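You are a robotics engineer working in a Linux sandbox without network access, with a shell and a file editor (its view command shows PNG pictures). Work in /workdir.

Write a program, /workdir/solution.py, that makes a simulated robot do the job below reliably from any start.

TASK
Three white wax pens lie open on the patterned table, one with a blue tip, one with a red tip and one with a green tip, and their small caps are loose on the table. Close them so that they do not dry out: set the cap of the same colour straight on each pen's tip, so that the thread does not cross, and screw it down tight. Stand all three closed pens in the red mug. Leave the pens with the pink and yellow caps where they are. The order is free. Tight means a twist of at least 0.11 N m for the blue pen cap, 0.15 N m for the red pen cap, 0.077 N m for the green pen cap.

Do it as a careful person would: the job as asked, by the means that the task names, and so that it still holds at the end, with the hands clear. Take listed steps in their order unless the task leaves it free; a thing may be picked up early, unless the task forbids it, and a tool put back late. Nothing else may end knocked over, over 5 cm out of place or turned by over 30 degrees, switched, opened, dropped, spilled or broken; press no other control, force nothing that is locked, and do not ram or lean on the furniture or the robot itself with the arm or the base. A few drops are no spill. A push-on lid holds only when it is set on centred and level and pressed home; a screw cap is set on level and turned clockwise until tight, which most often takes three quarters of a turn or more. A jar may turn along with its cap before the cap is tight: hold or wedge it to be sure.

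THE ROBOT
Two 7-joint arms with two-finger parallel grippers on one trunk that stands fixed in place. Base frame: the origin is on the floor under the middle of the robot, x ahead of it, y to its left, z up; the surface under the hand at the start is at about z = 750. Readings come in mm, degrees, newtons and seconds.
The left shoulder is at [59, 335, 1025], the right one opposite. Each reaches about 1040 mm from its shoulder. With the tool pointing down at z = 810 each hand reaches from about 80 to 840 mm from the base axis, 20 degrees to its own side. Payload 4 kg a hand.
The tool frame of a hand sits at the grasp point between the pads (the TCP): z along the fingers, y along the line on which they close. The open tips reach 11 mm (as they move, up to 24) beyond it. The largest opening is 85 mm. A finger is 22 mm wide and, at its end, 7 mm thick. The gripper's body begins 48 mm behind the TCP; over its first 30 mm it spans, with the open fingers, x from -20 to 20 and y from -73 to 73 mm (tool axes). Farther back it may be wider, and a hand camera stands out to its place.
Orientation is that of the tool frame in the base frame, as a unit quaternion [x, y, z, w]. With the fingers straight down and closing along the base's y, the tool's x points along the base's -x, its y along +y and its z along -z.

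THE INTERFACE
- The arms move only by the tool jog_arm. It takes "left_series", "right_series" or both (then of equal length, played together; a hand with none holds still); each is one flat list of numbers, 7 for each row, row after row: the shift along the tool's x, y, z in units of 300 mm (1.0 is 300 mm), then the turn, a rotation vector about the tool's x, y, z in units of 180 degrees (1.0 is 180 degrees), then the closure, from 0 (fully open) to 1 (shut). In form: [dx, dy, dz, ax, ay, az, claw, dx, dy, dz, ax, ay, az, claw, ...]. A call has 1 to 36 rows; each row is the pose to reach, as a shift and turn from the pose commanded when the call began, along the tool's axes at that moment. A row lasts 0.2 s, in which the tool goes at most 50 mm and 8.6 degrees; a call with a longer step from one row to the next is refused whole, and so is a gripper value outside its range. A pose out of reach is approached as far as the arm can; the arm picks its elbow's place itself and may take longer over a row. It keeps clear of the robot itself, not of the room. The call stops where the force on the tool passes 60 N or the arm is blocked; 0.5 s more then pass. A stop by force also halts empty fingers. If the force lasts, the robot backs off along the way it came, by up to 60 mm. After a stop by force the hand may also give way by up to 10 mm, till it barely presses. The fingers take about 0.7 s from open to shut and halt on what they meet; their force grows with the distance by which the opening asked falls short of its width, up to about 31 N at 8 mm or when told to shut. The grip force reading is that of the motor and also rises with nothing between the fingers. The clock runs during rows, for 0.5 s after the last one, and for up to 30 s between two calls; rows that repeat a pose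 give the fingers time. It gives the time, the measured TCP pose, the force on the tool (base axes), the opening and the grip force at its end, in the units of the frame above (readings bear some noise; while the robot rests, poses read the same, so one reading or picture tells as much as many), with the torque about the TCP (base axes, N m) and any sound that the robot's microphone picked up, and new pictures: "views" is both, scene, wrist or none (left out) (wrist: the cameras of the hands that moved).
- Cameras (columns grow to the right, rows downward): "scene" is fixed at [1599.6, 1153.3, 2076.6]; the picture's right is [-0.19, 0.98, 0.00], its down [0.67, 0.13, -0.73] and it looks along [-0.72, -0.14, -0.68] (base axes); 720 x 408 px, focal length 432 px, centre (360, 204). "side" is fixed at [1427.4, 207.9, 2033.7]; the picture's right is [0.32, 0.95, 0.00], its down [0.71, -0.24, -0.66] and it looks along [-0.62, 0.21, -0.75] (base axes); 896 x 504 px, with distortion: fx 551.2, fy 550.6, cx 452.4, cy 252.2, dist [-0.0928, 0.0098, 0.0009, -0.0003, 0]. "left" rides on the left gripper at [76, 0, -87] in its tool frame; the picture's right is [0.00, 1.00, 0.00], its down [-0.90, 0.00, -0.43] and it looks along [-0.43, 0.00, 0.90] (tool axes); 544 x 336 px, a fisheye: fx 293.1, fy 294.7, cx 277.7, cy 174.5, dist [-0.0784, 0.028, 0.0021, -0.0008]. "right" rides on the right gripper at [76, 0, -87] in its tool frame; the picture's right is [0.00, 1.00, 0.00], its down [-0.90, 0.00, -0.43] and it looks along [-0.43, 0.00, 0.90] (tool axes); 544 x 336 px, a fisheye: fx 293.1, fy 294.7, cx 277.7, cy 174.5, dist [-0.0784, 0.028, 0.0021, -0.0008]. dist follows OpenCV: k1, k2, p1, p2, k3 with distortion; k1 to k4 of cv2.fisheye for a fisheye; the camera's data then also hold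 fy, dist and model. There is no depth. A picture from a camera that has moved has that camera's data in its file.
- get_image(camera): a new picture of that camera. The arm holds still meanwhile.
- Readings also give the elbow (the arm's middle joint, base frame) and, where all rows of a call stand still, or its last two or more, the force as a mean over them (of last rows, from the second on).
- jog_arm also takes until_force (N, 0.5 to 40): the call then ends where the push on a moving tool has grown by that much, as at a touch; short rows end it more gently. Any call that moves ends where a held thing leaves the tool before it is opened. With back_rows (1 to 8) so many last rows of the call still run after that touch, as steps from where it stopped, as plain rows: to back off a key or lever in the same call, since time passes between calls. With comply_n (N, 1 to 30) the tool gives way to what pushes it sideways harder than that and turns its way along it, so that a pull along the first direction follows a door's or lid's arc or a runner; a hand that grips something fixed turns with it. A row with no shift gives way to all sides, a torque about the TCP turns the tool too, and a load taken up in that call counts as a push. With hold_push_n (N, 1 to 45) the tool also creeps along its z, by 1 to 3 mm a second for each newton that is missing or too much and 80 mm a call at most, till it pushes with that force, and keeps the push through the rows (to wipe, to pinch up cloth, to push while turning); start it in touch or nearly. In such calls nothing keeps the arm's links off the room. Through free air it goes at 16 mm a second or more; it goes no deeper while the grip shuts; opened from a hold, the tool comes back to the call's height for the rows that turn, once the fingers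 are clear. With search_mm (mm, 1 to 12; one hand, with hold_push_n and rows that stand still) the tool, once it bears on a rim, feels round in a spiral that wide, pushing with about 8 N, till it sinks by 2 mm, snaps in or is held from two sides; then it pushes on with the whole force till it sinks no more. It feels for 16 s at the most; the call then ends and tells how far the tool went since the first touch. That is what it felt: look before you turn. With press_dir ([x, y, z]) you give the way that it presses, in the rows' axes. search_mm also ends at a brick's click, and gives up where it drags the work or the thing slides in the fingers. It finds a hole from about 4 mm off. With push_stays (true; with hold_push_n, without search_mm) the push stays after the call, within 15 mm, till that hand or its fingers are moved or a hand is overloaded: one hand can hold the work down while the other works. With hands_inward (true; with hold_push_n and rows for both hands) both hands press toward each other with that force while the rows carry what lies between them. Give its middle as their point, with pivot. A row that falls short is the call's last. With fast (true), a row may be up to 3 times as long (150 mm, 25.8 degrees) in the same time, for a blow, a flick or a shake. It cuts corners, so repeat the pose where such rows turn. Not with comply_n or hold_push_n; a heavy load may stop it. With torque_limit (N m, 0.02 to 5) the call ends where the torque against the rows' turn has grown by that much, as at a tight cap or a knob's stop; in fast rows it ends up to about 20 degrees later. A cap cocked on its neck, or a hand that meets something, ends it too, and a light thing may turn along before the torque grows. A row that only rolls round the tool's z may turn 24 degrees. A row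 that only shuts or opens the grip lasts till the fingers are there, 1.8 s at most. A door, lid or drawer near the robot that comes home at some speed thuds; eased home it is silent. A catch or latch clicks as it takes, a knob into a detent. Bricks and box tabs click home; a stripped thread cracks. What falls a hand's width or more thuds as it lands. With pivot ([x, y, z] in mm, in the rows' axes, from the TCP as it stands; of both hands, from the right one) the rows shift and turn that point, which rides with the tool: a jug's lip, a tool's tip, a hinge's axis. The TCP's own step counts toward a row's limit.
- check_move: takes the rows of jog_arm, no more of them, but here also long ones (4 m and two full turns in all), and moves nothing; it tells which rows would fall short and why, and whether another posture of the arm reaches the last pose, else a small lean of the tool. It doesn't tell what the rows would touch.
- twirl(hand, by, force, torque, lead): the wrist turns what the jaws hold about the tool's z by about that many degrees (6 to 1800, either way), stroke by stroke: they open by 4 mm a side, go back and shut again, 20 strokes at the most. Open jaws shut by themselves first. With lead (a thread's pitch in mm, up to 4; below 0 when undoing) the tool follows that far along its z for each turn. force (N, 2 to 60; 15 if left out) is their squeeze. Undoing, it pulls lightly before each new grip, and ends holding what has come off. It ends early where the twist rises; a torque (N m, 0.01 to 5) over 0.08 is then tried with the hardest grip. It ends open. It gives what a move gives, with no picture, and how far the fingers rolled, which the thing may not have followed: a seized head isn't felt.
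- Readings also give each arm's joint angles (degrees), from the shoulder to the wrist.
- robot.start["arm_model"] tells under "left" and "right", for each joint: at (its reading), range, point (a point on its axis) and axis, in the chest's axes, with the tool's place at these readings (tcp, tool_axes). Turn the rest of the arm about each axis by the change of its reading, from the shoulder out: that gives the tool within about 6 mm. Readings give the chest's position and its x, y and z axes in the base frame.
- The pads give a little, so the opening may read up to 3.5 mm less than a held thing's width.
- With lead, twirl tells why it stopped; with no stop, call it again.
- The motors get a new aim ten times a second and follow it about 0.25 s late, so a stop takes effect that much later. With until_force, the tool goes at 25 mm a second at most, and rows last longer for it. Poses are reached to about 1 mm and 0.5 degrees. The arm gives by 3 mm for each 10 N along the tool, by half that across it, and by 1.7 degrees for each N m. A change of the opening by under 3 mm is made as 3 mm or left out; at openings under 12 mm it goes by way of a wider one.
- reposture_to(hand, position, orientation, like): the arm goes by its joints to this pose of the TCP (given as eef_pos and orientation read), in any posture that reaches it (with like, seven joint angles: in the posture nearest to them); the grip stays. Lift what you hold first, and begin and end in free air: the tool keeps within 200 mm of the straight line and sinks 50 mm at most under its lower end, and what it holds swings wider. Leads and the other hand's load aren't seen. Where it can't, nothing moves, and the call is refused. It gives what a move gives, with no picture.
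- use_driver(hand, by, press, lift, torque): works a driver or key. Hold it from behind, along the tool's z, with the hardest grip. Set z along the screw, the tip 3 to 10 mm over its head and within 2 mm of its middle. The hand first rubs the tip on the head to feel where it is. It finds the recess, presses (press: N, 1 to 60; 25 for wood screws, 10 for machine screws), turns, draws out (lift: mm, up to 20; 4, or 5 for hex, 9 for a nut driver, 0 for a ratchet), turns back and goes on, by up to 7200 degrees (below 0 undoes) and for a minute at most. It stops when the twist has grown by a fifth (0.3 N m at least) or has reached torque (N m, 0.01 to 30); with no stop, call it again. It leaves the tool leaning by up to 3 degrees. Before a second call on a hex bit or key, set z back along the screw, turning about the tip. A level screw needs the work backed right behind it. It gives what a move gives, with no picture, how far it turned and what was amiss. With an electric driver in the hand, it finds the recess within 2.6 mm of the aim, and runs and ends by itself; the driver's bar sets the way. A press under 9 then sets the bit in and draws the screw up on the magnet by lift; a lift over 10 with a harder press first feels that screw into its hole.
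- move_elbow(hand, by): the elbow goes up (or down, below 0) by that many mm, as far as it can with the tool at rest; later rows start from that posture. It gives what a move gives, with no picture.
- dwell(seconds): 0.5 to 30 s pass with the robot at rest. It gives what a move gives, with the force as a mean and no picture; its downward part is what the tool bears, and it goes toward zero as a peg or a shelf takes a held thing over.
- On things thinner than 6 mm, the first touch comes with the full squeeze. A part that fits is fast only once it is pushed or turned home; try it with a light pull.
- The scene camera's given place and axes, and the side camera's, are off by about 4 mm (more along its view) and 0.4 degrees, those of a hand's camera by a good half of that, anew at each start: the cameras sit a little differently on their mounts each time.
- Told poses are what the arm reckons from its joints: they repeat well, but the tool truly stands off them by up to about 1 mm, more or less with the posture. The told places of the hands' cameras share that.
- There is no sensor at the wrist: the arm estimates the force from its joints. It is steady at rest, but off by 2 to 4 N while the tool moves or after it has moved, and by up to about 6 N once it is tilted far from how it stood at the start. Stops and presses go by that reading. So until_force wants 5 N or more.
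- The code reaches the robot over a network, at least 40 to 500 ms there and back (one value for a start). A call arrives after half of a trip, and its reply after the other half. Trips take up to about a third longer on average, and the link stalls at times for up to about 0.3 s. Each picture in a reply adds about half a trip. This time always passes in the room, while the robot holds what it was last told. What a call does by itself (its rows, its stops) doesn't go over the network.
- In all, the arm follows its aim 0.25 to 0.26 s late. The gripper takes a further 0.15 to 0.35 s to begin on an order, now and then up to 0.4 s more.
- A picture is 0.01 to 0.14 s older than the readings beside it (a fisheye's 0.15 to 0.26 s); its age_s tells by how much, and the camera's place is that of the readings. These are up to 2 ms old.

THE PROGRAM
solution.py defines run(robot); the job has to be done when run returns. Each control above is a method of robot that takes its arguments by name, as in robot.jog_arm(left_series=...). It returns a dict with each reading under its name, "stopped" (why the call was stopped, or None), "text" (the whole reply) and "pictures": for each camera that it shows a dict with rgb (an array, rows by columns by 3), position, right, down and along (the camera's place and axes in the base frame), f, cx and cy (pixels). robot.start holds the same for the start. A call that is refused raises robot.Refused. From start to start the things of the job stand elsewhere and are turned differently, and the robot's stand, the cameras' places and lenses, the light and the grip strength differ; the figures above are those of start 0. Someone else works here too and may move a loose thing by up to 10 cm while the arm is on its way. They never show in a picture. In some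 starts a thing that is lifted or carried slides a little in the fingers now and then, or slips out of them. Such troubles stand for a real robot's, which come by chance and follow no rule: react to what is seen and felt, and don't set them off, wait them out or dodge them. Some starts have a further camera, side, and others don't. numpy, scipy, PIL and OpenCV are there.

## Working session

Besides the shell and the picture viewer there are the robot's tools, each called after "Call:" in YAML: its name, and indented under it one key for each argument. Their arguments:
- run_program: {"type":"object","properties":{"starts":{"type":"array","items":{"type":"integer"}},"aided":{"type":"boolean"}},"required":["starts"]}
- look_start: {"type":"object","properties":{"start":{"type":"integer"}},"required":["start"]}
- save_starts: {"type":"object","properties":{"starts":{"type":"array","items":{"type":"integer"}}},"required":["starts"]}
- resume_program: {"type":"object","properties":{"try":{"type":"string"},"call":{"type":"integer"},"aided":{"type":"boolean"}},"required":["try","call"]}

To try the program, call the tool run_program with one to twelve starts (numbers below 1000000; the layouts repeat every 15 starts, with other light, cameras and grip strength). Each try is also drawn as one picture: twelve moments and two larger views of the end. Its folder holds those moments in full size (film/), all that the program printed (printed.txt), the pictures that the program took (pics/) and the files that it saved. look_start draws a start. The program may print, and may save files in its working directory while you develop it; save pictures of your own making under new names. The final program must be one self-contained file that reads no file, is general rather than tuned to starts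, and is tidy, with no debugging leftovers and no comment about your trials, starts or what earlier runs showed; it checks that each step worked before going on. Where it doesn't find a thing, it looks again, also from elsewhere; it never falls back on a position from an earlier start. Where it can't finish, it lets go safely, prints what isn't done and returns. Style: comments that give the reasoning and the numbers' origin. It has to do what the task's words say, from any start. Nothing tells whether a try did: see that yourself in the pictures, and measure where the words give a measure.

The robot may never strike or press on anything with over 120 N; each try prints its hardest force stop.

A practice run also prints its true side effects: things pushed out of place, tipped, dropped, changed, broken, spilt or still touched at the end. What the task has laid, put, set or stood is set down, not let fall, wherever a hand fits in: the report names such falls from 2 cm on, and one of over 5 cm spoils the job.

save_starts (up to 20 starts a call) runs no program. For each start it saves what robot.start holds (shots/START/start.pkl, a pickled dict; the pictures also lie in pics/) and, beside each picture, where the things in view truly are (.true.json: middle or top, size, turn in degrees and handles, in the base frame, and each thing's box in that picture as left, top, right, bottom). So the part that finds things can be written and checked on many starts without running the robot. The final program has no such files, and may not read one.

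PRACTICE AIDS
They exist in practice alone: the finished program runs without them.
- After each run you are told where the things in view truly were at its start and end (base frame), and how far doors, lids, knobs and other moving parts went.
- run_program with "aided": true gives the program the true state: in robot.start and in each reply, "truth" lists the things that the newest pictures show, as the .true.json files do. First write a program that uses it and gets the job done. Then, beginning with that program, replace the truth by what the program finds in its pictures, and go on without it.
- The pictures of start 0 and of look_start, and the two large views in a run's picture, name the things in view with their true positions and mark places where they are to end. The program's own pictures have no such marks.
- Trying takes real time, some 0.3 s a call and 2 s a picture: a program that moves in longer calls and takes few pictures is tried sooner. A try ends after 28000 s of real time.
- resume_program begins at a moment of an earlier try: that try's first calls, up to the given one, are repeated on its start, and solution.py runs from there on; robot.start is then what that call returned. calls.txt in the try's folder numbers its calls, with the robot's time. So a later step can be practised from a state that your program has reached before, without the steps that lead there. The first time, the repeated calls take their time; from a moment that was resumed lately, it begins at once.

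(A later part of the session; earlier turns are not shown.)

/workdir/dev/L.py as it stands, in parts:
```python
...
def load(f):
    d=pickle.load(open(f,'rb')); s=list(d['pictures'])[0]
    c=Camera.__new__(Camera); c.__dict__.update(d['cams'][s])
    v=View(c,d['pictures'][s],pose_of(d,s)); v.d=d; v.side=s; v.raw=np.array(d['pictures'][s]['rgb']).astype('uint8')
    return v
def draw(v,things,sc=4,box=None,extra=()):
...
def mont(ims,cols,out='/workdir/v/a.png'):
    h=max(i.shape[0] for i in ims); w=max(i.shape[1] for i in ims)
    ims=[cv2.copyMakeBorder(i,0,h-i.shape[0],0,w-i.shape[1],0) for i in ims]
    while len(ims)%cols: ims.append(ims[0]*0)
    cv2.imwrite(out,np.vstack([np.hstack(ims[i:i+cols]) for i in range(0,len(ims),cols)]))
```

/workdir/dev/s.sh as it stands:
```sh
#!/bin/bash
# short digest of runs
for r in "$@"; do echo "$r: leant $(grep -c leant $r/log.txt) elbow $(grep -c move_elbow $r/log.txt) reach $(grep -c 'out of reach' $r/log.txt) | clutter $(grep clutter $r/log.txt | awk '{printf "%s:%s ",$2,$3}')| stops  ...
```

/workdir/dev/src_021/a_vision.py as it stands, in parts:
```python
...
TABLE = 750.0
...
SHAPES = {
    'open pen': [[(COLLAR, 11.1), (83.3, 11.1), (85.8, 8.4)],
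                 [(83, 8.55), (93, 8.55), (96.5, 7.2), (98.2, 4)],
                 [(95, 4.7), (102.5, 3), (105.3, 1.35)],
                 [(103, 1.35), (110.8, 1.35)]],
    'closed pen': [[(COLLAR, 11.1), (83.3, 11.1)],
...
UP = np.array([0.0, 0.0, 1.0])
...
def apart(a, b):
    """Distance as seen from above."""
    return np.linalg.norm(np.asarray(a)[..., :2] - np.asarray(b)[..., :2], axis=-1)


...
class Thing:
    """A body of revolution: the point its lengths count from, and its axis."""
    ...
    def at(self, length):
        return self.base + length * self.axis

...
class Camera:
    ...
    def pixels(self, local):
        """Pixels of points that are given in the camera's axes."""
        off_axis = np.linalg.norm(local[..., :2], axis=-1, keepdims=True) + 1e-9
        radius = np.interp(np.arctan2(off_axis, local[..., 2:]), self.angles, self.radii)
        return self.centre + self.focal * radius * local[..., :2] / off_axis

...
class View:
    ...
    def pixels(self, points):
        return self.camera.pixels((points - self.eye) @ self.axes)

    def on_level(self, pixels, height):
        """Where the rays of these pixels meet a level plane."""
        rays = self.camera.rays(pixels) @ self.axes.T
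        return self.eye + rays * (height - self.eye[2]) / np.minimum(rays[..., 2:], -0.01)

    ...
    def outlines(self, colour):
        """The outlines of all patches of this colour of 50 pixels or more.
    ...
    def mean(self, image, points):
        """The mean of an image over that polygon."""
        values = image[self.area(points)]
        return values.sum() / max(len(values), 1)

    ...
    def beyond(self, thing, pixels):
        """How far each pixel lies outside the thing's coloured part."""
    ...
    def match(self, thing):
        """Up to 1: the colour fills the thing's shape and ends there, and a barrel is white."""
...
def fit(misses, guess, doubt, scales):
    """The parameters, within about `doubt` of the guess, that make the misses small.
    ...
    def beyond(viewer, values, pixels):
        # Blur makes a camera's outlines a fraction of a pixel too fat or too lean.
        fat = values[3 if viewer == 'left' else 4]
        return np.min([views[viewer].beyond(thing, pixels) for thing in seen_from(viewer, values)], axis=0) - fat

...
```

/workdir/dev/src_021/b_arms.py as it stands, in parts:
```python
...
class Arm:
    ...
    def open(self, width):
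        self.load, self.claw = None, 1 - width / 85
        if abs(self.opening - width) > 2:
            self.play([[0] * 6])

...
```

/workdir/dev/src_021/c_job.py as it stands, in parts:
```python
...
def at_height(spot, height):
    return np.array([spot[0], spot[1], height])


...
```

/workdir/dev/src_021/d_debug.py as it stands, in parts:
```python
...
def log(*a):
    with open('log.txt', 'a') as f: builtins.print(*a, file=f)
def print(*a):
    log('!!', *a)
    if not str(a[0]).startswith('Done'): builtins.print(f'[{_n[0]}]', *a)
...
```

Call:
run_program:
  starts: [105,106,107,108,109,110,111,112,113,114,115,116]
  aided: true

```text
start 105: the program ran to its end; ended at 468 s after 227 calls; force stops 0; side effects: none; picture: runs/022_start105/film.png
truly, at the start (base frame, mm): blue wax pen middle [749.0, 64.0, 761.0], turned 110.0 degrees; mug top [388.0, -206.0, 757.0], turned -106.0 degrees; drying block middle [31.0, 2060.0, 823.0], turned 151.0 degrees; red wax pen middle [435.0, 230.0, 761.0], turned -90.0 degrees; green wax pen middle [435.0, 30.0, 761.0], turned -90.0 degrees; mug middle [383.0, -223.0, 797.0], turned -106.0 degrees; blue pen cap middle [615.0, -90.0, 764.0], turned -90.0 degrees; green pen cap middle [410.0, -70.0, 764.0], turned -90.0 degrees; sponge middle [620.0, -320.0, 766.0]; red pen cap middle [410.0, 130.0, 764.0], turned -90.0 degrees; dial middle [620.0, -450.0, 798.0], turned to 0.0 degrees (shut 0.0, open 355.0); kitchen timer middle [620.0, -450.0, 767.0], turned -90.0 degrees; plain candle middle [729.0, 159.0, 761.0], turned 101.0 degrees; stained paper towel middle [728.0, 87.0, 750.0], its own corners [[845.0, 75.0, 750.0], [688.0, 198.0, 750.0], [611.0, 99.0, 750.0], [769.0, -24.0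, 750.0]], 100% lying open; crumpled tissue middle [823.0, 10.0, 757.0]; pink wax pen middle [660.0, 501.0, 761.0], turned 84.0 degrees
truly, at the end (base frame, mm): blue wax pen middle [403.0, -219.0, 812.0], turned -7.0 degrees; mug top [388.0, -206.0, 757.0], turned -106.0 degrees; drying block middle [31.0, 2060.0, 823.0], turned 151.0 degrees; red wax pen middle [394.0, -184.0, 812.0], turned -90.0 degrees; green wax pen middle [367.0, -206.0, 812.0], turned -10.0 degrees; blue pen cap middle [403.0, -219.0, 858.0], turned 66.0 degrees; green pen cap middle [367.0, -206.0, 858.0], turned 111.0 degrees; red pen cap middle [394.0, -184.0, 858.0], turned -11.0 degrees; mug middle [383.0, -223.0, 797.0], turned -106.0 degrees; dial middle [620.0, -450.0, 798.0], turned to 0.0 degrees (shut 0.0, open 355.0); sponge middle [620.0, -320.0, 766.0]; kitchen timer middle [620.0, -450.0, 767.0], turned -90.0 degrees; pink wax pen middle [660.0, 501.0, 761.0], turned 84.0 degrees; pink pen cap middle [704.0, 496.0, 761.0], turned 84.0 degrees; yellow wax pen middle [695.0, 558.0, 761.0], turned 97.0 degrees; plain candle middle [729.0, 159.0, 761.0], turned 101.0 degrees
truly, parts that move: dial turns from 0 (shut) to 355 (open) degrees: 0 at the start, 0 to 0 on the way, 0 at the end

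start 106: the program ran to its end; ended at 504 s after 229 calls; force stops 0; side effects: none; picture: runs/022_start106/film.png
truly, at the start (base frame, mm): blue wax pen middle [749.0, 113.0, 761.0], turned 110.0 degrees; mug top [386.0, -154.0, 757.0], turned 125.0 degrees; drying block middle [-174.0, 2096.0, 823.0], turned -70.0 degrees; red wax pen middle [435.0, 280.0, 761.0], turned -90.0 degrees; green wax pen middle [435.0, 80.0, 761.0], turned -90.0 degrees; mug middle [376.0, -139.0, 797.0], turned 125.0 degrees; green pen cap middle [410.0, -20.0, 764.0], turned -90.0 degrees; red pen cap middle [410.0, 180.0, 764.0], turned -90.0 degrees; blue pen cap middle [615.0, -40.0, 764.0], turned -90.0 degrees; sponge middle [620.0, -270.0, 766.0]; plain candle middle [729.0, 208.0, 761.0], turned 101.0 degrees; dial middle [620.0, -400.0, 798.0], turned to 0.0 degrees (shut 0.0, open 355.0); kitchen timer middle [620.0, -400.0, 767.0], turned -90.0 degrees; stained paper towel middle [728.0, 137.0, 750.0], its own corners [[846.0, 125.0, 750.0], [688.0, 248.0, 750.0], [611.0, 149.0, 750.0], [769.0, 26.0, 750.0]], 100% lying open; pink wax pen middle [660.0, 550.0, 761.0], turned 84.0 degrees
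truly, at the end (base frame, mm): blue wax pen middle [400.0, -166.0, 812.0], turned -10.0 degrees; mug top [386.0, -154.0, 757.0], turned 125.0 degrees; drying block middle [-174.0, 2096.0, 823.0], turned -70.0 degrees; red wax pen middle [391.0, -132.0, 812.0], turned 80.0 degrees; green wax pen middle [365.0, -149.0, 812.0], turned -11.0 degrees; blue pen cap middle [400.0, -166.0, 858.0], turned 69.0 degrees; green pen cap middle [365.0, -149.0, 858.0], turned 111.0 degrees; red pen cap middle [391.0, -132.0, 857.0], turned 156.0 degrees; mug middle [376.0, -139.0, 797.0], turned 125.0 degrees; dial middle [620.0, -400.0, 798.0], turned to 0.0 degrees (shut 0.0, open 355.0); sponge middle [620.0, -270.0, 766.0]; kitchen timer middle [620.0, -400.0, 767.0], turned -90.0 degrees; pink wax pen middle [660.0, 550.0, 761.0], turned 84.0 degrees; plain candle middle [729.0, 208.0, 761.0], turned 101.0 degrees
truly, parts that move: dial turns from 0 (shut) to 355 (open) degrees: 0 at the start, 0 to 0 on the way, 0 at the end

start 107: the program ran to its end; ended at 445 s after 221 calls; force stops 0; side effects: none; picture: runs/022_start107/film.png
truly, at the start (base frame, mm): blue wax pen middle [749.0, 13.0, 761.0], turned 110.0 degrees; mug top [556.0, -224.0, 757.0], turned -16.0 degrees; drying block middle [-115.0, 2008.0, 823.0], turned -16.0 degrees; red wax pen middle [435.0, 180.0, 761.0], turned -90.0 degrees; green wax pen middle [435.0, -20.0, 761.0], turned -90.0 degrees; red pen cap middle [410.0, 80.0, 764.0], turned -90.0 degrees; green pen cap middle [410.0, -120.0, 764.0], turned -90.0 degrees; mug middle [573.0, -229.0, 797.0], turned -16.0 degrees; plain candle middle [729.0, 108.0, 761.0], turned 101.0 degrees; blue pen cap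 middle [615.0, -140.0, 764.0], turned -90.0 degrees; stained paper towel middle [728.0, 37.0, 750.0], its own corners [[846.0, 25.0, 750.0], [688.0, 148.0, 750.0], [611.0, 49.0, 750.0], [769.0, -74.0, 750.0]], 100% lying open; pink wax pen middle [660.0, 450.0, 761.0], turned 84.0 degrees; gold palette middle [831.0, 195.0, 756.0], turned -90.0 degrees; sponge middle [620.0, -370.0, 766.0]; paper tissue middle [802.0, 306.0, 750.0], its own corners [[859.0, 352.0, 750.0], [739.0, 345.0, 750.0], [745.0, 260.0, 750.0], [864.0, 267.0, 750.0]], 100% lying open; cotton bud middle [771.0, 380.0, 752.0], turned 82.0 degrees
truly, at the end (base frame, mm): blue wax pen middle [573.0, -233.0, 812.0], turned 2.0 degrees; mug top [556.0, -224.0, 757.0], turned -16.0 degrees; drying block middle [-115.0, 2008.0, 823.0], turned -16.0 degrees; red wax pen middle [557.0, -202.0, 812.0], turned -79.0 degrees; green wax pen middle [537.0, -228.0, 812.0], turned 0.0 degrees; green pen cap middle [537.0, -228.0, 858.0], turned 82.0 degrees; blue pen cap middle [573.0, -233.0, 858.0], turned 163.0 degrees; red pen cap middle [557.0, -202.0, 858.0], turned -4.0 degrees; mug middle [573.0, -229.0, 797.0], turned -16.0 degrees; sponge middle [620.0, -370.0, 766.0]; dial middle [620.0, -500.0, 798.0], turned to 0.0 degrees (shut 0.0, open 355.0); kitchen timer middle [620.0, -500.0, 767.0], turned -90.0 degrees; pink wax pen middle [660.0, 450.0, 761.0], turned 84.0 degrees; pink pen cap middle [705.0, 446.0, 761.0], turned 84.0 degrees; short candle middle [650.0, 562.0, 761.0], turned 101.0 degrees; yellow wax pen middle [695.0, 508.0, 761.0], turned 97.0 degrees
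truly, parts that move: dial turns from 0 (shut) to 355 (open) degrees: 0 at the start, 0 to 0 on the way, 0 at the end

start 108: the program ran to its end; ended at 441 s after 224 calls; force stops 0; side effects: none; picture: runs/022_start108/film.png
truly, at the start (base frame, mm): blue wax pen middle [799.0, 64.0, 761.0], turned 110.0 degrees; mug top [521.0, -390.0, 757.0], turned 155.0 degrees; drying block middle [67.0, 2051.0, 823.0], turned 34.0 degrees; red wax pen middle [485.0, 230.0, 761.0], turned -90.0 degrees; green wax pen middle [485.0, 30.0, 761.0], turned -90.0 degrees; green pen cap middle [460.0, -70.0, 764.0], turned -90.0 degrees; red pen cap middle [460.0, 130.0, 764.0], turned -90.0 degrees; mug middle [505.0, -382.0, 797.0], turned 155.0 degrees; blue pen cap middle [665.0, -90.0, 764.0], turned -90.0 degrees; sponge middle [670.0, -320.0, 766.0]; plain candle middle [779.0, 159.0, 761.0], turned 101.0 degrees; stained paper towel middle [778.0, 87.0, 750.0], its own corners [[895.0, 75.0, 750.0], [738.0, 198.0, 750.0], [661.0, 99.0, 750.0], [819.0, -24.0, 750.0]], 100% lying open; pink wax pen middle [710.0, 501.0, 761.0], turned 84.0 degrees
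truly, at the end (base frame, mm): blue wax pen middle [539.0, -398.0, 812.0], turned 19.0 degrees; mug top [521.0, -390.0, 757.0], turned 155.0 degrees; drying block middle [67.0, 2051.0, 823.0], turned 34.0 degrees; red wax pen middle [521.0, -369.0, 812.0], turned -80.0 degrees; green wax pen middle [500.0, -396.0, 812.0], turned 10.0 degrees; green pen cap middle [500.0, -396.0, 858.0], turned 91.0 degrees; red pen cap middle [521.0, -369.0, 857.0], turned -4.0 degrees; blue pen cap middle [539.0, -398.0, 857.0], turned 82.0 degrees; mug middle [505.0, -382.0, 797.0], turned 155.0 degrees; dial middle [670.0, -450.0, 798.0], turned to 0.0 degrees (shut 0.0, open 355.0); sponge middle [670.0, -320.0, 766.0]; kitchen timer middle [670.0, -450.0, 767.0], turned -90.0 degrees; pink wax pen middle [710.0, 501.0, 761.0], turned 84.0 degrees
truly, parts that move: dial turns from 0 (shut) to 355 (open) degrees: 0 at the start, 0 to 0 on the way, 0 at the end

start 109: the program ran to its end; ended at 525 s after 230 calls; force stops 0; side effects: none; picture: runs/022_start109/film.png
truly, at the start (base frame, mm): blue wax pen middle [749.0, 13.0, 761.0], turned 110.0 degrees; mug top [496.0, -186.0, 757.0], turned 12.0 degrees; drying block middle [63.0, 2007.0, 823.0], turned -13.0 degrees; red wax pen middle [435.0, 180.0, 761.0], turned -90.0 degrees; green wax pen middle [435.0, -20.0, 761.0], turned -90.0 degrees; red pen cap middle [410.0, 80.0, 764.0], turned -90.0 degrees; mug middle [513.0, -182.0, 797.0], turned 12.0 degrees; green pen cap middle [410.0, -120.0, 764.0], turned -90.0 degrees; plain candle middle [729.0, 108.0, 761.0], turned 101.0 degrees; blue pen cap middle [615.0, -140.0, 764.0], turned -90.0 degrees; stained paper towel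 middle [728.0, 37.0, 750.0], its own corners [[846.0, 25.0, 750.0], [688.0, 148.0, 750.0], [611.0, 49.0, 750.0], [769.0, -74.0, 750.0]], 100% lying open; pink wax pen middle [660.0, 450.0, 761.0], turned 84.0 degrees; pink pen cap middle [705.0, 446.0, 761.0], turned 84.0 degrees; paper tissue middle [802.0, 306.0, 750.0], its own corners [[859.0, 352.0, 750.0], [739.0, 345.0, 750.0], [745.0, 260.0, 750.0], [864.0, 267.0, 750.0]], 100% lying open; cotton bud middle [771.0, 380.0, 752.0], turned 82.0 degrees; gold palette middle [831.0, 195.0, 756.0], turned -90.0 degrees
truly, at the end (base frame, mm): blue wax pen middle [511.0, -199.0, 812.0], turned -8.0 degrees; drying block middle [63.0, 2007.0, 823.0], turned -13.0 degrees; red wax pen middle [504.0, -165.0, 812.0], turned -90.0 degrees; green wax pen middle [476.0, -184.0, 812.0], turned -10.0 degrees; green pen cap middle [476.0, -184.0, 858.0], turned 81.0 degrees; blue pen cap middle [511.0, -199.0, 857.0], turned -178.0 degrees; red pen cap middle [504.0, -165.0, 858.0], turned -13.0 degrees; mug middle [513.0, -182.0, 797.0], turned 12.0 degrees; sponge middle [620.0, -370.0, 766.0]; dial middle [620.0, -500.0, 798.0], turned to 0.0 degrees (shut 0.0, open 355.0); kitchen timer middle [620.0, -500.0, 767.0], turned -90.0 degrees; pink wax pen middle [660.0, 450.0, 761.0], turned 84.0 degrees; pink pen cap middle [705.0, 446.0, 761.0], turned 84.0 degrees; short candle middle [650.0, 562.0, 761.0], turned 101.0 degrees; yellow wax pen middle [695.0, 508.0, 761.0], turned 97.0 degrees
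truly, parts that move: dial turns from 0 (shut) to 355 (open) degrees: 0 at the start, 0 to 0 on the way, 0 at the end

start 110: the program ran to its end; ended at 450 s after 220 calls; force stops 0; side effects: none; picture: runs/022_start110/film.png
truly, at the start (base frame, mm): blue wax pen middle [749.0, 13.0, 761.0], turned 110.0 degrees; mug top [711.0, -251.0, 757.0], turned 75.0 degrees; drying block middle [-51.0, 1990.0, 823.0], turned -82.0 degrees; red wax pen middle [435.0, 180.0, 761.0], turned -90.0 degrees; green wax pen middle [435.0, -20.0, 761.0], turned -90.0 degrees; red pen cap middle [410.0, 80.0, 764.0], turned -90.0 degrees; green pen cap middle [410.0, -120.0, 764.0], turned -90.0 degrees; blue pen cap middle [615.0, -140.0, 764.0], turned -90.0 degrees; plain candle middle [729.0, 108.0, 761.0], turned 101.0 degrees; sponge middle [620.0, -370.0, 766.0]; mug middle [716.0, -234.0, 797.0], turned 75.0 degrees; stained paper towel middle [728.0, 37.0, 750.0], its own corners [[846.0, 25.0, 750.0], [688.0, 148.0, 750.0], [611.0, 49.0, 750.0], [769.0, -74.0, 750.0]], 100% lying open; dial middle [620.0, -500.0, 798.0], turned to 0.0 degrees (shut 0.0, open 355.0); kitchen timer middle [620.0, -500.0, 767.0], turned -90.0 degrees; gold palette middle [831.0, 195.0, 756.0], turned -90.0 degrees; paper tissue middle [802.0, 306.0, 750.0], its own corners [[859.0, 352.0, 750.0], [739.0, 345.0, 750.0], [745.0, 260.0, 750.0], [864.0, 267.0, 750.0]], 100% lying open
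truly, at the end (base frame, mm): blue wax pen middle [692.0, -261.0, 812.0], turned 34.0 degrees; mug top [711.0, -251.0, 757.0], turned 74.0 degrees; drying block middle [-51.0, 1990.0, 823.0], turned -82.0 degrees; red wax pen middle [707.0, -228.0, 812.0], turned -60.0 degrees; green wax pen middle [731.0, -254.0, 812.0], turned 30.0 degrees; sponge middle [620.0, -370.0, 766.0]; blue pen cap middle [692.0, -261.0, 858.0], turned 106.0 degrees; dial middle [620.0, -500.0, 798.0], turned to 0.0 degrees (shut 0.0, open 355.0); red pen cap middle [707.0, -228.0, 858.0], turned 23.0 degrees; kitchen timer middle [620.0, -500.0, 767.0], turned -90.0 degrees; green pen cap middle [731.0, -254.0, 858.0], turned 107.0 degrees; pink wax pen middle [660.0, 450.0, 761.0], turned 84.0 degrees; mug middle [716.0, -233.0, 797.0], turned 74.0 degrees; pink pen cap middle [705.0, 446.0, 761.0], turned 84.0 degrees; short candle middle [650.0, 562.0, 761.0], turned 101.0 degrees; yellow wax pen middle [695.0, 508.0, 761.0], turned 97.0 degrees
truly, parts that move: dial turns from 0 (shut) to 355 (open) degrees: 0 at the start, 0 to 0 on the way, 0 at the end; kitchen scale tare button slides from 0 (shut) to 2 (open) mm: -0 at the start, -0 to -0 on the way, -0 at the end

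start 111: the program ran to its end; ended at 500 s after 246 calls; force stops 0; side effects: none; picture: runs/022_start111/film.png
truly, at the start (base frame, mm): blue wax pen middle [799.0, 63.0, 761.0], turned 110.0 degrees; mug top [594.0, -183.0, 757.0], turned -162.0 degrees; drying block middle [-58.0, 2046.0, 823.0], turned -36.0 degrees; red wax pen middle [485.0, 230.0, 761.0], turned -90.0 degrees; green wax pen middle [485.0, 30.0, 761.0], turned -90.0 degrees; mug middle [577.0, -189.0, 797.0], turned -162.0 degrees; green pen cap middle [460.0, -70.0, 764.0], turned -90.0 degrees; red pen cap middle [460.0, 130.0, 764.0], turned -90.0 degrees; sponge middle [670.0, -320.0, 766.0]; blue pen cap middle [665.0, -90.0, 764.0], turned -90.0 degrees; dial middle [670.0, -450.0, 798.0], turned to 0.0 degrees (shut 0.0, open 355.0); kitchen timer middle [670.0, -450.0, 767.0], turned -90.0 degrees; plain candle middle [779.0, 158.0, 761.0], turned 101.0 degrees; stained paper towel middle [778.0, 87.0, 750.0], its own corners [[896.0, 75.0, 750.0], [738.0, 198.0, 750.0], [661.0, 99.0, 750.0], [819.0, -24.0, 750.0]], 100% lying open; pink wax pen middle [710.0, 500.0, 761.0], turned 84.0 degrees
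truly, at the end (base frame, mm): blue wax pen middle [608.0, -194.0, 812.0], turned 13.0 degrees; mug top [594.0, -183.0, 757.0], turned -162.0 degrees; drying block middle [-58.0, 2046.0, 823.0], turned -36.0 degrees; red wax pen middle [597.0, -162.0, 812.0], turned -90.0 degrees; green wax pen middle [572.0, -185.0, 812.0], turned 0.0 degrees; green pen cap middle [572.0, -185.0, 858.0], turned 76.0 degrees; blue pen cap middle [608.0, -194.0, 858.0], turned -180.0 degrees; red pen cap middle [597.0, -162.0, 857.0], turned -14.0 degrees; mug middle [577.0, -189.0, 797.0], turned -162.0 degrees; dial middle [670.0, -450.0, 798.0], turned to 0.0 degrees (shut 0.0, open 355.0); sponge middle [670.0, -320.0, 766.0]; kitchen timer middle [670.0, -450.0, 767.0], turned -90.0 degrees; pink wax pen middle [710.0, 500.0, 761.0], turned 84.0 degrees
truly, parts that move: dial turns from 0 (shut) to 355 (open) degrees: 0 at the start, 0 to 0 on the way, 0 at the end

start 112: the program ran to its end; ended at 445 s after 222 calls; force stops 0; side effects: none; picture: runs/022_start112/film.png
truly, at the start (base frame, mm): blue wax pen middle [799.0, 14.0, 761.0], turned 110.0 degrees; mug top [476.0, -366.0, 757.0], turned -65.0 degrees; drying block middle [102.0, 1991.0, 823.0], turned -77.0 degrees; red wax pen middle [485.0, 180.0, 761.0], turned -90.0 degrees; green wax pen middle [485.0, -20.0, 761.0], turned -90.0 degrees; mug middle [484.0, -382.0, 797.0], turned -65.0 degrees; red pen cap middle [460.0, 80.0, 764.0], turned -90.0 degrees; sponge middle [670.0, -370.0, 766.0]; blue pen cap middle [665.0, -140.0, 764.0], turned -90.0 degrees; dial middle [670.0, -500.0, 798.0], turned to 0.0 degrees (shut 0.0, open 355.0); green pen cap middle [460.0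, -120.0, 764.0], turned -90.0 degrees; kitchen timer middle [670.0, -500.0, 767.0], turned -90.0 degrees; plain candle middle [779.0, 109.0, 761.0], turned 101.0 degrees; stained paper towel middle [778.0, 37.0, 750.0], its own corners [[895.0, 25.0, 750.0], [738.0, 148.0, 750.0], [661.0, 49.0, 750.0], [819.0, -74.0, 750.0]], 100% lying open; gold palette middle [881.0, 196.0, 756.0], turned -90.0 degrees; pink wax pen middle [710.0, 451.0, 761.0], turned 84.0 degrees
truly, at the end (base frame, mm): blue wax pen middle [492.0, -373.0, 812.0], turned 13.0 degrees; mug top [476.0, -365.0, 757.0], turned -66.0 degrees; drying block middle [102.0, 1991.0, 823.0], turned -77.0 degrees; red wax pen middle [480.0, -343.0, 812.0], turned -90.0 degrees; green wax pen middle [454.0, -363.0, 812.0], turned 0.0 degrees; green pen cap middle [454.0, -363.0, 858.0], turned 77.0 degrees; red pen cap middle [480.0, -343.0, 858.0], turned -7.0 degrees; blue pen cap middle [492.0, -373.0, 858.0], turned 76.0 degrees; mug middle [484.0, -382.0, 797.0], turned -66.0 degrees; sponge middle [670.0, -370.0, 766.0]; dial middle [670.0, -500.0, 798.0], turned to 0.0 degrees (shut 0.0, open 355.0); kitchen timer middle [670.0, -500.0, 767.0], turned -90.0 degrees; pink wax pen middle [710.0, 451.0, 761.0], turned 84.0 degrees
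truly, parts that move: dial turns from 0 (shut) to 355 (open) degrees: 0 at the start, 0 to 0 on the way, 0 at the end

start 113: the program ran to its end; ended at 628 s after 283 calls; force stops 0; side effects: none; picture: runs/022_start113/film.png
truly, at the start (base frame, mm): blue wax pen middle [799.0, 13.0, 761.0], turned 110.0 degrees; mug top [533.0, -347.0, 757.0], turned 71.0 degrees; drying block middle [12.0, 2020.0, 823.0], turned -110.0 degrees; red wax pen middle [485.0, 180.0, 761.0], turned -90.0 degrees; green wax pen middle [485.0, -20.0, 761.0], turned -90.0 degrees; red pen cap middle [460.0, 80.0, 764.0], turned -90.0 degrees; mug middle [539.0, -330.0, 797.0], turned 71.0 degrees; green pen cap middle [460.0, -120.0, 764.0], turned -90.0 degrees; plain candle middle [779.0, 108.0, 761.0], turned 101.0 degrees; stained paper towel middle [778.0, 37.0, 750.0], its own corners [[896.0, 25.0, 750.0], [738.0, 148.0, 750.0], [661.0, 49.0, 750.0], [819.0, -74.0, 750.0]], 100% lying open; blue pen cap middle [665.0, -140.0, 764.0], turned -90.0 degrees; sponge middle [670.0, -370.0, 766.0]; dial middle [670.0, -500.0, 798.0], turned to 0.0 degrees (shut 0.0, open 355.0); pink wax pen middle [710.0, 450.0, 761.0], turned 84.0 degrees; gold palette middle [881.0, 195.0, 756.0], turned -90.0 degrees; paper tissue middle [852.0, 306.0, 750.0], its own corners [[909.0, 352.0, 750.0], [789.0, 345.0, 750.0], [795.0, 260.0, 750.0], [914.0, 267.0, 750.0]], 100% lying open
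truly, at the end (base frame, mm): blue wax pen middle [512.0, -350.0, 812.0], turned 21.0 degrees; mug top [533.0, -347.0, 757.0], turned 71.0 degrees; drying block middle [12.0, 2020.0, 823.0], turned -110.0 degrees; red wax pen middle [538.0, -325.0, 812.0], turned -86.0 degrees; green wax pen middle [549.0, -357.0, 812.0], turned 4.0 degrees; blue pen cap middle [512.0, -350.0, 858.0], turned 83.0 degrees; red pen cap middle [538.0, -325.0, 858.0], turned 106.0 degrees; green pen cap middle [549.0, -357.0, 858.0], turned 82.0 degrees; mug middle [539.0, -330.0, 797.0], turned 71.0 degrees; sponge middle [670.0, -370.0, 766.0]; dial middle [670.0, -500.0, 798.0], turned to 0.0 degrees (shut 0.0, open 355.0); kitchen timer middle [670.0, -500.0, 767.0], turned -90.0 degrees; pink wax pen middle [710.0, 450.0, 761.0], turned 84.0 degrees
truly, parts that move: dial turns from 0 (shut) to 355 (open) degrees: 0 at the start, 0 to 0 on the way, 0 at the end
[182] Trouble: the red cap slipped out of the right hand

start 114: the program ran to its end; ended at 466 s after 224 calls; force stops 0; side effects: none; picture: runs/022_start114/film.png
truly, at the start (base frame, mm): blue wax pen middle [749.0, 63.0, 761.0], turned 110.0 degrees; mug top [396.0, -346.0, 757.0], turned 72.0 degrees; drying block middle [-63.0, 2047.0, 823.0], turned 38.0 degrees; red wax pen middle [435.0, 230.0, 761.0], turned -90.0 degrees; green wax pen middle [435.0, 30.0, 761.0], turned -90.0 degrees; mug middle [401.0, -329.0, 797.0], turned 72.0 degrees; red pen cap middle [410.0, 130.0, 764.0], turned -90.0 degrees; sponge middle [620.0, -320.0, 766.0]; green pen cap middle [410.0, -70.0, 764.0], turned -90.0 degrees; blue pen cap middle [615.0, -90.0, 764.0], turned -90.0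 degrees; dial middle [620.0, -450.0, 798.0], turned to 0.0 degrees (shut 0.0, open 355.0); plain candle middle [729.0, 158.0, 761.0], turned 101.0 degrees; kitchen timer middle [620.0, -450.0, 767.0], turned -90.0 degrees; stained paper towel middle [728.0, 87.0, 750.0], its own corners [[846.0, 75.0, 750.0], [688.0, 198.0, 750.0], [611.0, 99.0, 750.0], [769.0, -24.0, 750.0]], 100% lying open; pink wax pen middle [660.0, 500.0, 761.0], turned 84.0 degrees
truly, at the end (base frame, mm): blue wax pen middle [375.0, -345.0, 812.0], turned -4.0 degrees; mug top [396.0, -346.0, 757.0], turned 72.0 degrees; drying block middle [-63.0, 2047.0, 823.0], turned 38.0 degrees; red wax pen middle [401.0, -324.0, 812.0], turned 80.0 degrees; green wax pen middle [409.0, -361.0, 812.0], turned -11.0 degrees; red pen cap middle [401.0, -324.0, 858.0], turned 158.0 degrees; blue pen cap middle [375.0, -345.0, 857.0], turned 65.0 degrees; green pen cap middle [409.0, -361.0, 858.0], turned 67.0 degrees; mug middle [401.0, -329.0, 797.0], turned 72.0 degrees; dial middle [620.0, -450.0, 798.0], turned to 0.0 degrees (shut 0.0, open 355.0); sponge middle [620.0, -320.0, 766.0]; kitchen timer middle [620.0, -450.0, 767.0], turned -90.0 degrees; pink wax pen middle [660.0, 500.0, 761.0], turned 84.0 degrees; pink pen cap middle [705.0, 496.0, 761.0], turned 84.0 degrees; plain candle middle [729.0, 158.0, 761.0], turned 101.0 degrees; yellow wax pen middle [695.0, 558.0, 761.0], turned 97.0 degrees
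truly, parts that move: dial turns from 0 (shut) to 355 (open) degrees: 0 at the start, 0 to 0 on the way, 0 at the end

start 115: the program ran to its end; ended at 456 s after 226 calls; force stops 0; side effects: none; picture: runs/022_start115/film.png
truly, at the start (base frame, mm): blue wax pen middle [749.0, 63.0, 761.0], turned 110.0 degrees; mug top [377.0, -163.0, 757.0], turned -96.0 degrees; drying block middle [-9.0, 2060.0, 823.0], turned -49.0 degrees; red wax pen middle [435.0, 230.0, 761.0], turned -90.0 degrees; green wax pen middle [435.0, 30.0, 761.0], turned -90.0 degrees; mug middle [375.0, -181.0, 797.0], turned -96.0 degrees; blue pen cap middle [615.0, -90.0, 764.0], turned -90.0 degrees; green pen cap middle [410.0, -70.0, 764.0], turned -90.0 degrees; sponge middle [620.0, -320.0, 766.0]; red pen cap middle [410.0, 130.0, 764.0], turned -90.0 degrees; dial middle [620.0, -450.0, 798.0], turned to 0.0 degrees (shut 0.0, open 355.0); plain candle middle [729.0, 158.0, 761.0], turned 101.0 degrees; kitchen timer middle [620.0, -450.0, 767.0], turned -90.0 degrees; stained paper towel middle [728.0, 87.0, 750.0], its own corners [[846.0, 75.0, 750.0], [688.0, 198.0, 750.0], [611.0, 99.0, 750.0], [769.0, -24.0, 750.0]], 100% lying open; crumpled tissue middle [823.0, 10.0, 757.0]; pink wax pen middle [660.0, 500.0, 761.0], turned 84.0 degrees
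truly, at the end (base frame, mm): blue wax pen middle [391.0, -176.0, 812.0], turned -6.0 degrees; mug top [377.0, -163.0, 757.0], turned -96.0 degrees; drying block middle [-9.0, 2060.0, 823.0], turned -49.0 degrees; red wax pen middle [383.0, -142.0, 812.0], turned -90.0 degrees; green wax pen middle [357.0, -162.0, 812.0], turned -10.0 degrees; blue pen cap middle [391.0, -176.0, 857.0], turned 62.0 degrees; green pen cap middle [357.0, -162.0, 858.0], turned 141.0 degrees; red pen cap middle [383.0, -142.0, 858.0], turned -13.0 degrees; mug middle [375.0, -181.0, 797.0], turned -96.0 degrees; dial middle [620.0, -450.0, 798.0], turned to 0.0 degrees (shut 0.0, open 355.0); sponge middle [620.0, -320.0, 766.0]; kitchen timer middle [620.0, -450.0, 767.0], turned -90.0 degrees; pink wax pen middle [660.0, 500.0, 761.0], turned 84.0 degrees; pink pen cap middle [705.0, 496.0, 761.0], turned 84.0 degrees; yellow wax pen middle [695.0, 558.0, 761.0], turned 97.0 degrees; plain candle middle [729.0, 158.0, 761.0], turned 101.0 degrees
truly, parts that move: dial turns from 0 (shut) to 355 (open) degrees: 0 at the start, 0 to 0 on the way, 0 at the end

start 116: the program ran to its end; ended at 586 s after 251 calls; force stops 0; side effects: none; picture: runs/022_start116/film.png
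truly, at the start (base frame, mm): blue wax pen middle [699.0, 63.0, 761.0], turned 110.0 degrees; mug top [336.0, -289.0, 757.0], turned -35.0 degrees; drying block middle [-141.0, 2073.0, 823.0], turned -87.0 degrees; red wax pen middle [385.0, 230.0, 761.0], turned -90.0 degrees; green wax pen middle [385.0, 30.0, 761.0], turned -90.0 degrees; sponge middle [570.0, -320.0, 766.0]; mug middle [351.0, -299.0, 797.0], turned -35.0 degrees; blue pen cap middle [565.0, -90.0, 764.0], turned -90.0 degrees; dial middle [570.0, -450.0, 798.0], turned to 0.0 degrees (shut 0.0, open 355.0); green pen cap middle [360.0, -70.0, 764.0], turned -90.0 degrees; red pen cap middle [360.0, 130.0, 764.0], turned -90.0 degrees; kitchen timer middle [570.0, -450.0, 767.0], turned -90.0 degrees; plain candle middle [679.0, 158.0, 761.0], turned 101.0 degrees; stained paper towel middle [678.0, 87.0, 750.0], its own corners [[796.0, 75.0, 750.0], [638.0, 198.0, 750.0], [561.0, 99.0, 750.0], [719.0, -24.0, 750.0]], 100% lying open; gold palette middle [781.0, 245.0, 756.0], turned -90.0 degrees; pink wax pen middle [610.0, 500.0, 761.0], turned 84.0 degrees
truly, at the end (base frame, mm): blue wax pen middle [315.0, -286.0, 812.0], turned -11.0 degrees; mug top [336.0, -288.0, 757.0], turned -36.0 degrees; drying block middle [-141.0, 2073.0, 823.0], turned -87.0 degrees; red wax pen middle [342.0, -267.0, 812.0], turned -90.0 degrees; green wax pen middle [350.0, -300.0, 812.0], turned -11.0 degrees; green pen cap middle [350.0, -300.0, 858.0], turned 67.0 degrees; red pen cap middle [342.0, -267.0, 858.0], turned -12.0 degrees; blue pen cap middle [315.0, -286.0, 858.0], turned 67.0 degrees; mug middle [351.0, -299.0, 797.0], turned -36.0 degrees; dial middle [570.0, -450.0, 798.0],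 turned to 0.0 degrees (shut 0.0, open 355.0); sponge middle [570.0, -320.0, 766.0]; kitchen timer middle [570.0, -450.0, 767.0], turned -90.0 degrees; pink wax pen middle [610.0, 500.0, 761.0], turned 84.0 degrees; pink pen cap middle [655.0, 496.0, 761.0], turned 84.0 degrees; plain candle middle [679.0, 158.0, 761.0], turned 101.0 degrees; yellow wax pen middle [645.0, 558.0, 761.0], turned 97.0 degrees
truly, parts that move: dial turns from 0 (shut) to 355 (open) degrees: 0 at the start, 0 to 0 on the way, 0 at the end
```

```bash
cd /workdir; dev/s.sh runs/022_* | cut -c14-; for s in 110 112 116; do echo $s; awk '/== carry_to_mug/,/== pick_up/' runs/022_start$s/log.txt | grep 'see red mug\|foot\|stopped' | cut -c1-140; done
```

```text
t105: leant 0 elbow 0 reach 0 | clutter 0:0 0:0 0:244 -13:149 -25:248 13:86 | stops 12 | closed -0.40/1.2 0.28/1.9 -0.41/1.3 
t106: leant 0 elbow 0 reach 0 | clutter 0:0 0:0 0:94 -13:92 -25:103 13:187 | stops 12 | closed -0.32/1.1 -0.31/1.7 -0.07/1.2 
t107: leant 0 elbow 0 reach 0 | clutter 0:0 0:0 0:0 | stops 12 | closed -0.53/2.0 -0.05/2.6 0.01/1.1 
t108: leant 0 elbow 0 reach 0 | clutter 0:0 0:0 0:847 -13:0 | stops 12 | closed 0.05/0.5 -0.04/0.4 0.03/0.5 
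t109: leant 0 elbow 0 reach 0 | clutter 0:0 0:0 0:170 -13:6 | stops 12 | closed -0.11/2.6 0.14/0.9 0.43/1.7 
t110: leant 0 elbow 0 reach 0 | clutter 0:0 0:0 0:0 | stops 12 | closed -0.37/2.0 0.49/0.9 -0.13/0.5 
t111: leant 0 elbow 0 reach 0 | clutter 0:0 0:0 0:0 | stops 12 | closed 0.01/1.2 0.48/0.5 -0.09/1.9 
t112: leant 0 elbow 0 reach 0 | clutter 0:0 0:0 0:520 -13:0 | stops 12 | closed -0.46/1.3 -0.40/1.8 0.47/0.5 
t113: leant 0 elbow 0 reach 0 | clutter 0:0 0:0 0:685 -13:0 | stops 12 | closed -0.24/0.9 0.27/0.9 0.51/1.8 
t114: leant 0 elbow 0 reach 0 | clutter 0:0 0:0 0:610 -13:683 -25:0 | stops 12 | closed -0.47/0.3 -0.04/0.3 -0.12/1.1 
t115: leant 0 elbow 0 reach 0 | clutter 0:0 0:0 0:157 -13:195 -25:209 13:118 | stops 12 | closed -0.49/0.4 0.05/1.3 -0.18/0.2 
t116: leant 0 elbow 0 reach 0 | clutter 0:0 0:0 0:236 -13:356 -25:598 13:0 | stops 13 | closed -0.47/2.2 -0.03/1.1 -0.50/1.7 
110
      see red mug [ 710.  -250.1  757. ] axis [0.0, 0.0, 1.0] m 0.91 ERR [-1.   0.9  0. ] yaw 75.0 tilt None
   foot [-16.4 -13.4   8.1] turn 13.659535953807415
      see red mug [ 710.3 -249.8  757. ] axis [0.0, 0.0, 1.0] m 0.92 ERR [-0.7  1.2  0. ] yaw 75.0 tilt None
      see red mug [ 709.7 -249.7  757. ] axis [0.0, 0.0, 1.0] m 0.92 ERR [-1.3  1.3  0. ] yaw 75.0 tilt None
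   foot [20.4 -3.4  7.2] turn 15.40196083651799
      see red mug [ 710.2 -248.6  757. ] axis [0.0, 0.0, 1.0] m 0.92 ERR [-0.8  2.4  0. ] yaw 75.0 tilt None
      see red mug [ 710.  -248.9  757. ] axis [0.0, 0.0, 1.0] m 0.91 ERR [-1.   2.1  0. ] yaw 75.0 tilt None
   foot [-4.2 21.9  7.3] turn -74.94091355598347
      see red mug [ 709.6 -249.1  757. ] axis [0.0, 0.0, 1.0] m 0.81 ERR [-1.4  1.9  0. ] yaw 74.0 tilt None
112
      see red mug [ 474.3 -362.8  757. ] axis [0.0, 0.0, 1.0] m 0.93 ERR [-1.7  3.2  0. ] yaw -65.0 tilt None
   foot [ 16.9 -13.4   8.1] turn -15.182977961696011
      see red mug [ 474.3 -363.1  757. ] axis [0.0, 0.0, 1.0] m 0.94 ERR [-1.7  2.9  0. ] yaw -65.0 tilt None
      see red mug [ 474.3 -362.7  757. ] axis [0.0, 0.0, 1.0] m 0.93 ERR [-1.7  3.3  0. ] yaw -65.0 tilt None
  [141] 285.9 jog_arm r [ 453.8 -365.9  877.8] op 32.0 22.4 F [1.3 0.5 0.4] [-21  26 -21 110  13  47 -22] stopped in row 8 (right hand): the
   foot [-20.9  -3.4   8.1] turn -14.590181949148926
      see red mug [ 474.2 -363.1  757. ] axis [0.0, 0.0, 1.0] m 0.94 ERR [-1.8  2.9  0. ] yaw -65.0 tilt None
      see red mug [ 474.1 -362.6  757. ] axis [0.0, 0.0, 1.0] m 0.93 ERR [-1.9  3.4  0. ] yaw -65.0 tilt None
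   foot [ 4.5 20.4  7.8] turn -104.81897476161632
      see red mug [ 474.6 -362.3  757. ] axis [0.0, 0.0, 1.0] m 0.82 ERR [-1.4  2.7  0. ] yaw -66.0 tilt None
116
      see red mug [ 332.5 -290.7  757. ] axis [0.0, 0.0, 1.0] m 0.92 ERR [-3.5 -1.7  0. ] yaw -35.0 tilt None
      see red mug [ 335.7 -286.4  757. ] axis [0.0, 0.0, 1.0] m 0.84 ERR [-0.3  2.6  0. ] yaw -35.0 tilt None
  [92] 233.3 jog_arm r [ 315.2 -290.1  878.9] op 31.9 22.3 F [1.  0.7 0.4] [-15  12 -27 132   8  38 -43] stopped in row 7 (right hand): the 
   foot [-20.8  -3.7   9.5] turn -25.060605221699422
      see red mug [ 335.8 -286.4  757. ] axis [0.0, 0.0, 1.0] m 0.83 ERR [-0.2  2.6  0. ] yaw -35.0 tilt None
      see red mug [ 336.  -286.4  757. ] axis [0.0, 0.0, 1.0] m 0.84 ERR [-0.   2.6  0. ] yaw -35.0 tilt None
  [166] 395.3 jog_arm r [ 349.  -302.4  877. ] op 32.4 22.3 F [-2.  -1.4 -0.4] [-21  16 -31 128  13  39 -44] stopped in row 7 (right hand): 
   foot [ 13.5 -15.7   8.1] turn -24.8502253541938
      see red mug [ 335.5 -285.5  757. ] axis [0.0, 0.0, 1.0] m 0.84 ERR [-0.5  3.5  0. ] yaw -35.0 tilt None
      see red mug [ 337.4 -285.4  757. ] axis [0.0, 0.0, 1.0] m 0.81 ERR [1.4 3.6 0. ] yaw -35.0 tilt None
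  [243] 557.4 jog_arm r [ 339.8 -264.9  878.7] op 31.9 22.3 F [0.1 0.3 1.2] [   5   13  -10  129    4   38 -123] stopped in row 7 (right han
   foot [ 2.4 20.3  9. ] turn -105.65353723359353
      see red mug [ 336.  -284.2  757. ] axis [0.0, 0.0, 1.0] m 0.76 ERR [-0.   3.8  0. ] yaw -36.0 tilt None
```

```bash
cd /workdir/dev && cat > x10.py <<'E'
from L import *
import re
def looks(run):
    t=open(run+'/log.txt').read()
    return [f'{run}/p{int(m[1]):03d}.pkl' for m in re.finditer(r"\[(\d+)\] picture right\n(?:      see.*\n)+      in mug",t)]
if __name__=='__main__':
    ims=[]
    for s,i in ((116,0),(116,-1),(110,-1),(112,0),(105,-1),(114,-1)):
        v=load(looks(f'/workdir/runs/022_start{s}')[i])
        t=Thing('mug','red',at_height(v.d['T']['mug_top']['top'],TABLE),UP)
        x,y=v.pixels(t.at(50)); print(s,v.match(t))
        ims.append(draw(v,[t],3,(x,y,80),v.outlines('red')))
    mont(ims,3)
E
python3 x10.py
```

```text
116 0.6765580023870258
116 0.5813139472267097
110 0.7108267294923967
112 0.8032376772419425
105 0.7450761523438045
114 0.7770368613387316
```

View /workdir/v/a.png

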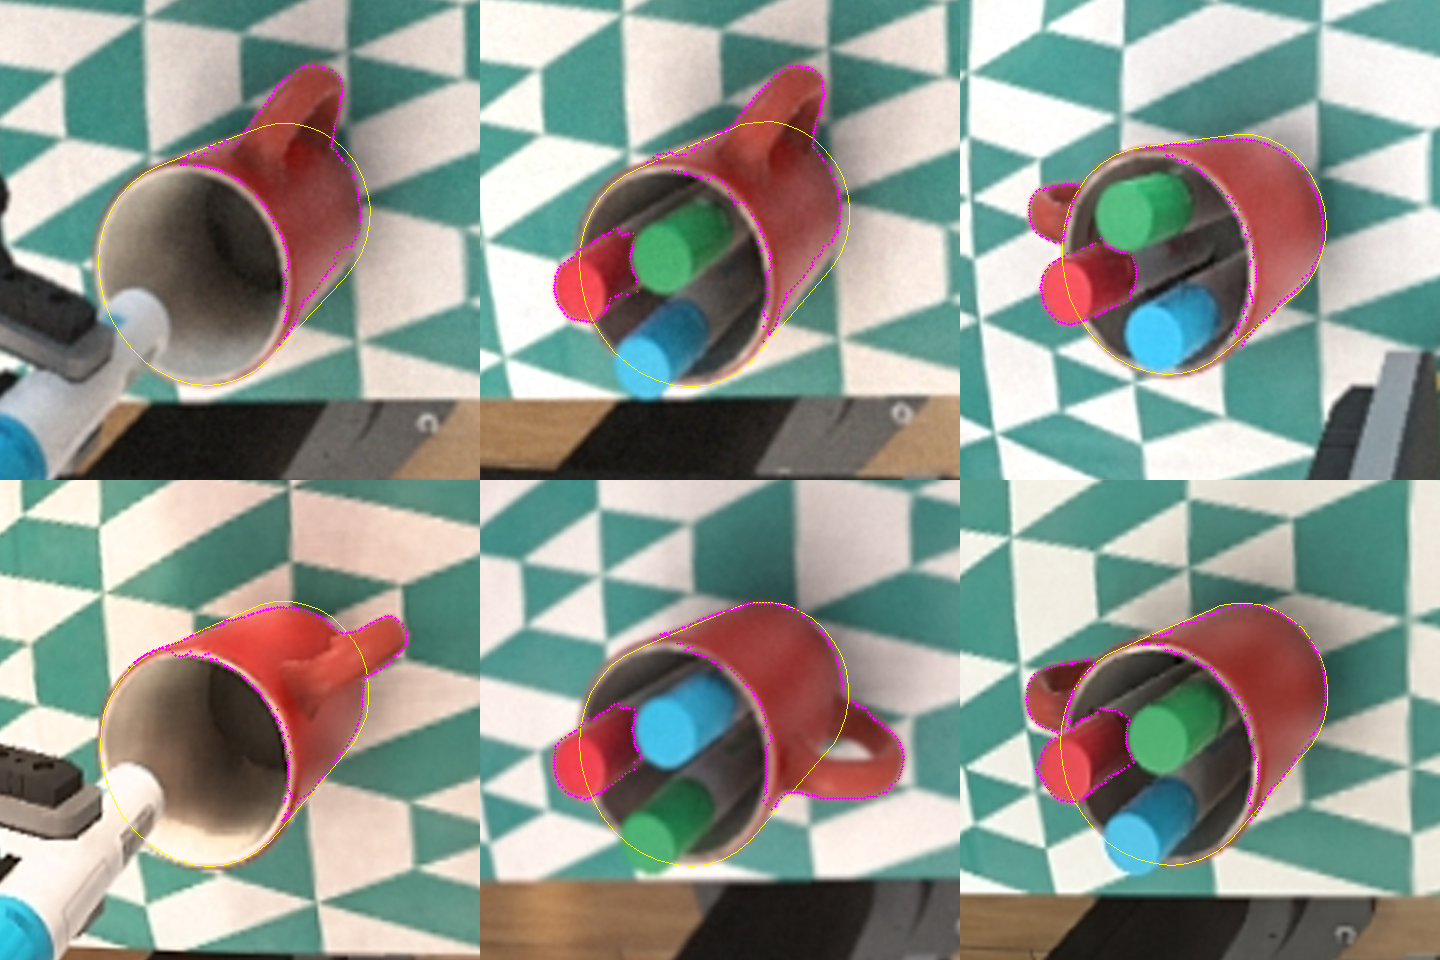

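```bash
cd /workdir/dev && cat > x11.py <<'E'
from x10 import *
import a_vision
V=[]
for run in sorted(glob.glob('/workdir/runs/02[012]_*')+glob.glob('/workdir/runs/018_*')):
    l=looks(run)
    for f in (l[0],l[-1]): V.append(load(f))
print(len(V))
for shape in ([(95,39),(50,39),(3,39)],[(95,37.5),(90,39),(3,39)],[(95,37.5),(90,39),(3,37)],[(95,37),(90,38.5),(3,36.5)],[(95,37.5),(60,39),(3,36)],[(95,37.5),(60,38.5),(8,37.5)]):
    SHAPES['mug']=[shape]; E=[];M=[]
    for v in V:
        tr=np.array(v.d['T']['mug_top']['top'][:2])
        o=max((o for o in v.outlines('red') if apart(v.on_level(o.mean(0),790),tr)<70),key=len)
        o=o[::1+len(o)//120]
        p=fit(lambda p:v.beyond(Thing('mug','red',at_height(p,TABLE),UP),o),tr,(30,30),(4,1.5))
        E.append(p-tr); M.append(v.match(Thing('mug','red',at_height(p,TABLE),UP)))
    E=np.array(E); print(shape,'mean',E.mean(0),'max',np.linalg.norm(E,axis=1).max().round(1),'match',np.sort(M)[:5],np.median(M).round(2))
E
python3 x11.py
```

```text
52
[(95, 39), (50, 39), (3, 39)] mean [-0.48  1.44] max 4.0 match [0.76 0.76 0.77 0.78 0.78] 0.87
[(95, 37.5), (90, 39), (3, 39)] mean [0.07 0.54] max 3.5 match [0.7  0.73 0.73 0.73 0.74] 0.82
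[(95, 37.5), (90, 39), (3, 37)] mean [ 0.56 -0.35] max 2.9 match [0.74 0.76 0.79 0.8  0.8 ] 0.89
[(95, 37), (90, 38.5), (3, 36.5)] mean [ 0.89 -0.89] max 3.3 match [0.74 0.77 0.79 0.8  0.8 ] 0.89
[(95, 37.5), (60, 39), (3, 36)] mean [ 0.82 -0.82] max 3.3 match [0.73 0.75 0.77 0.78 0.78] 0.89
[(95, 37.5), (60, 38.5), (8, 37.5)] mean [ 0.69 -0.76] max 3.0 match [0.73 0.75 0.77 0.78 0.78] 0.88
```

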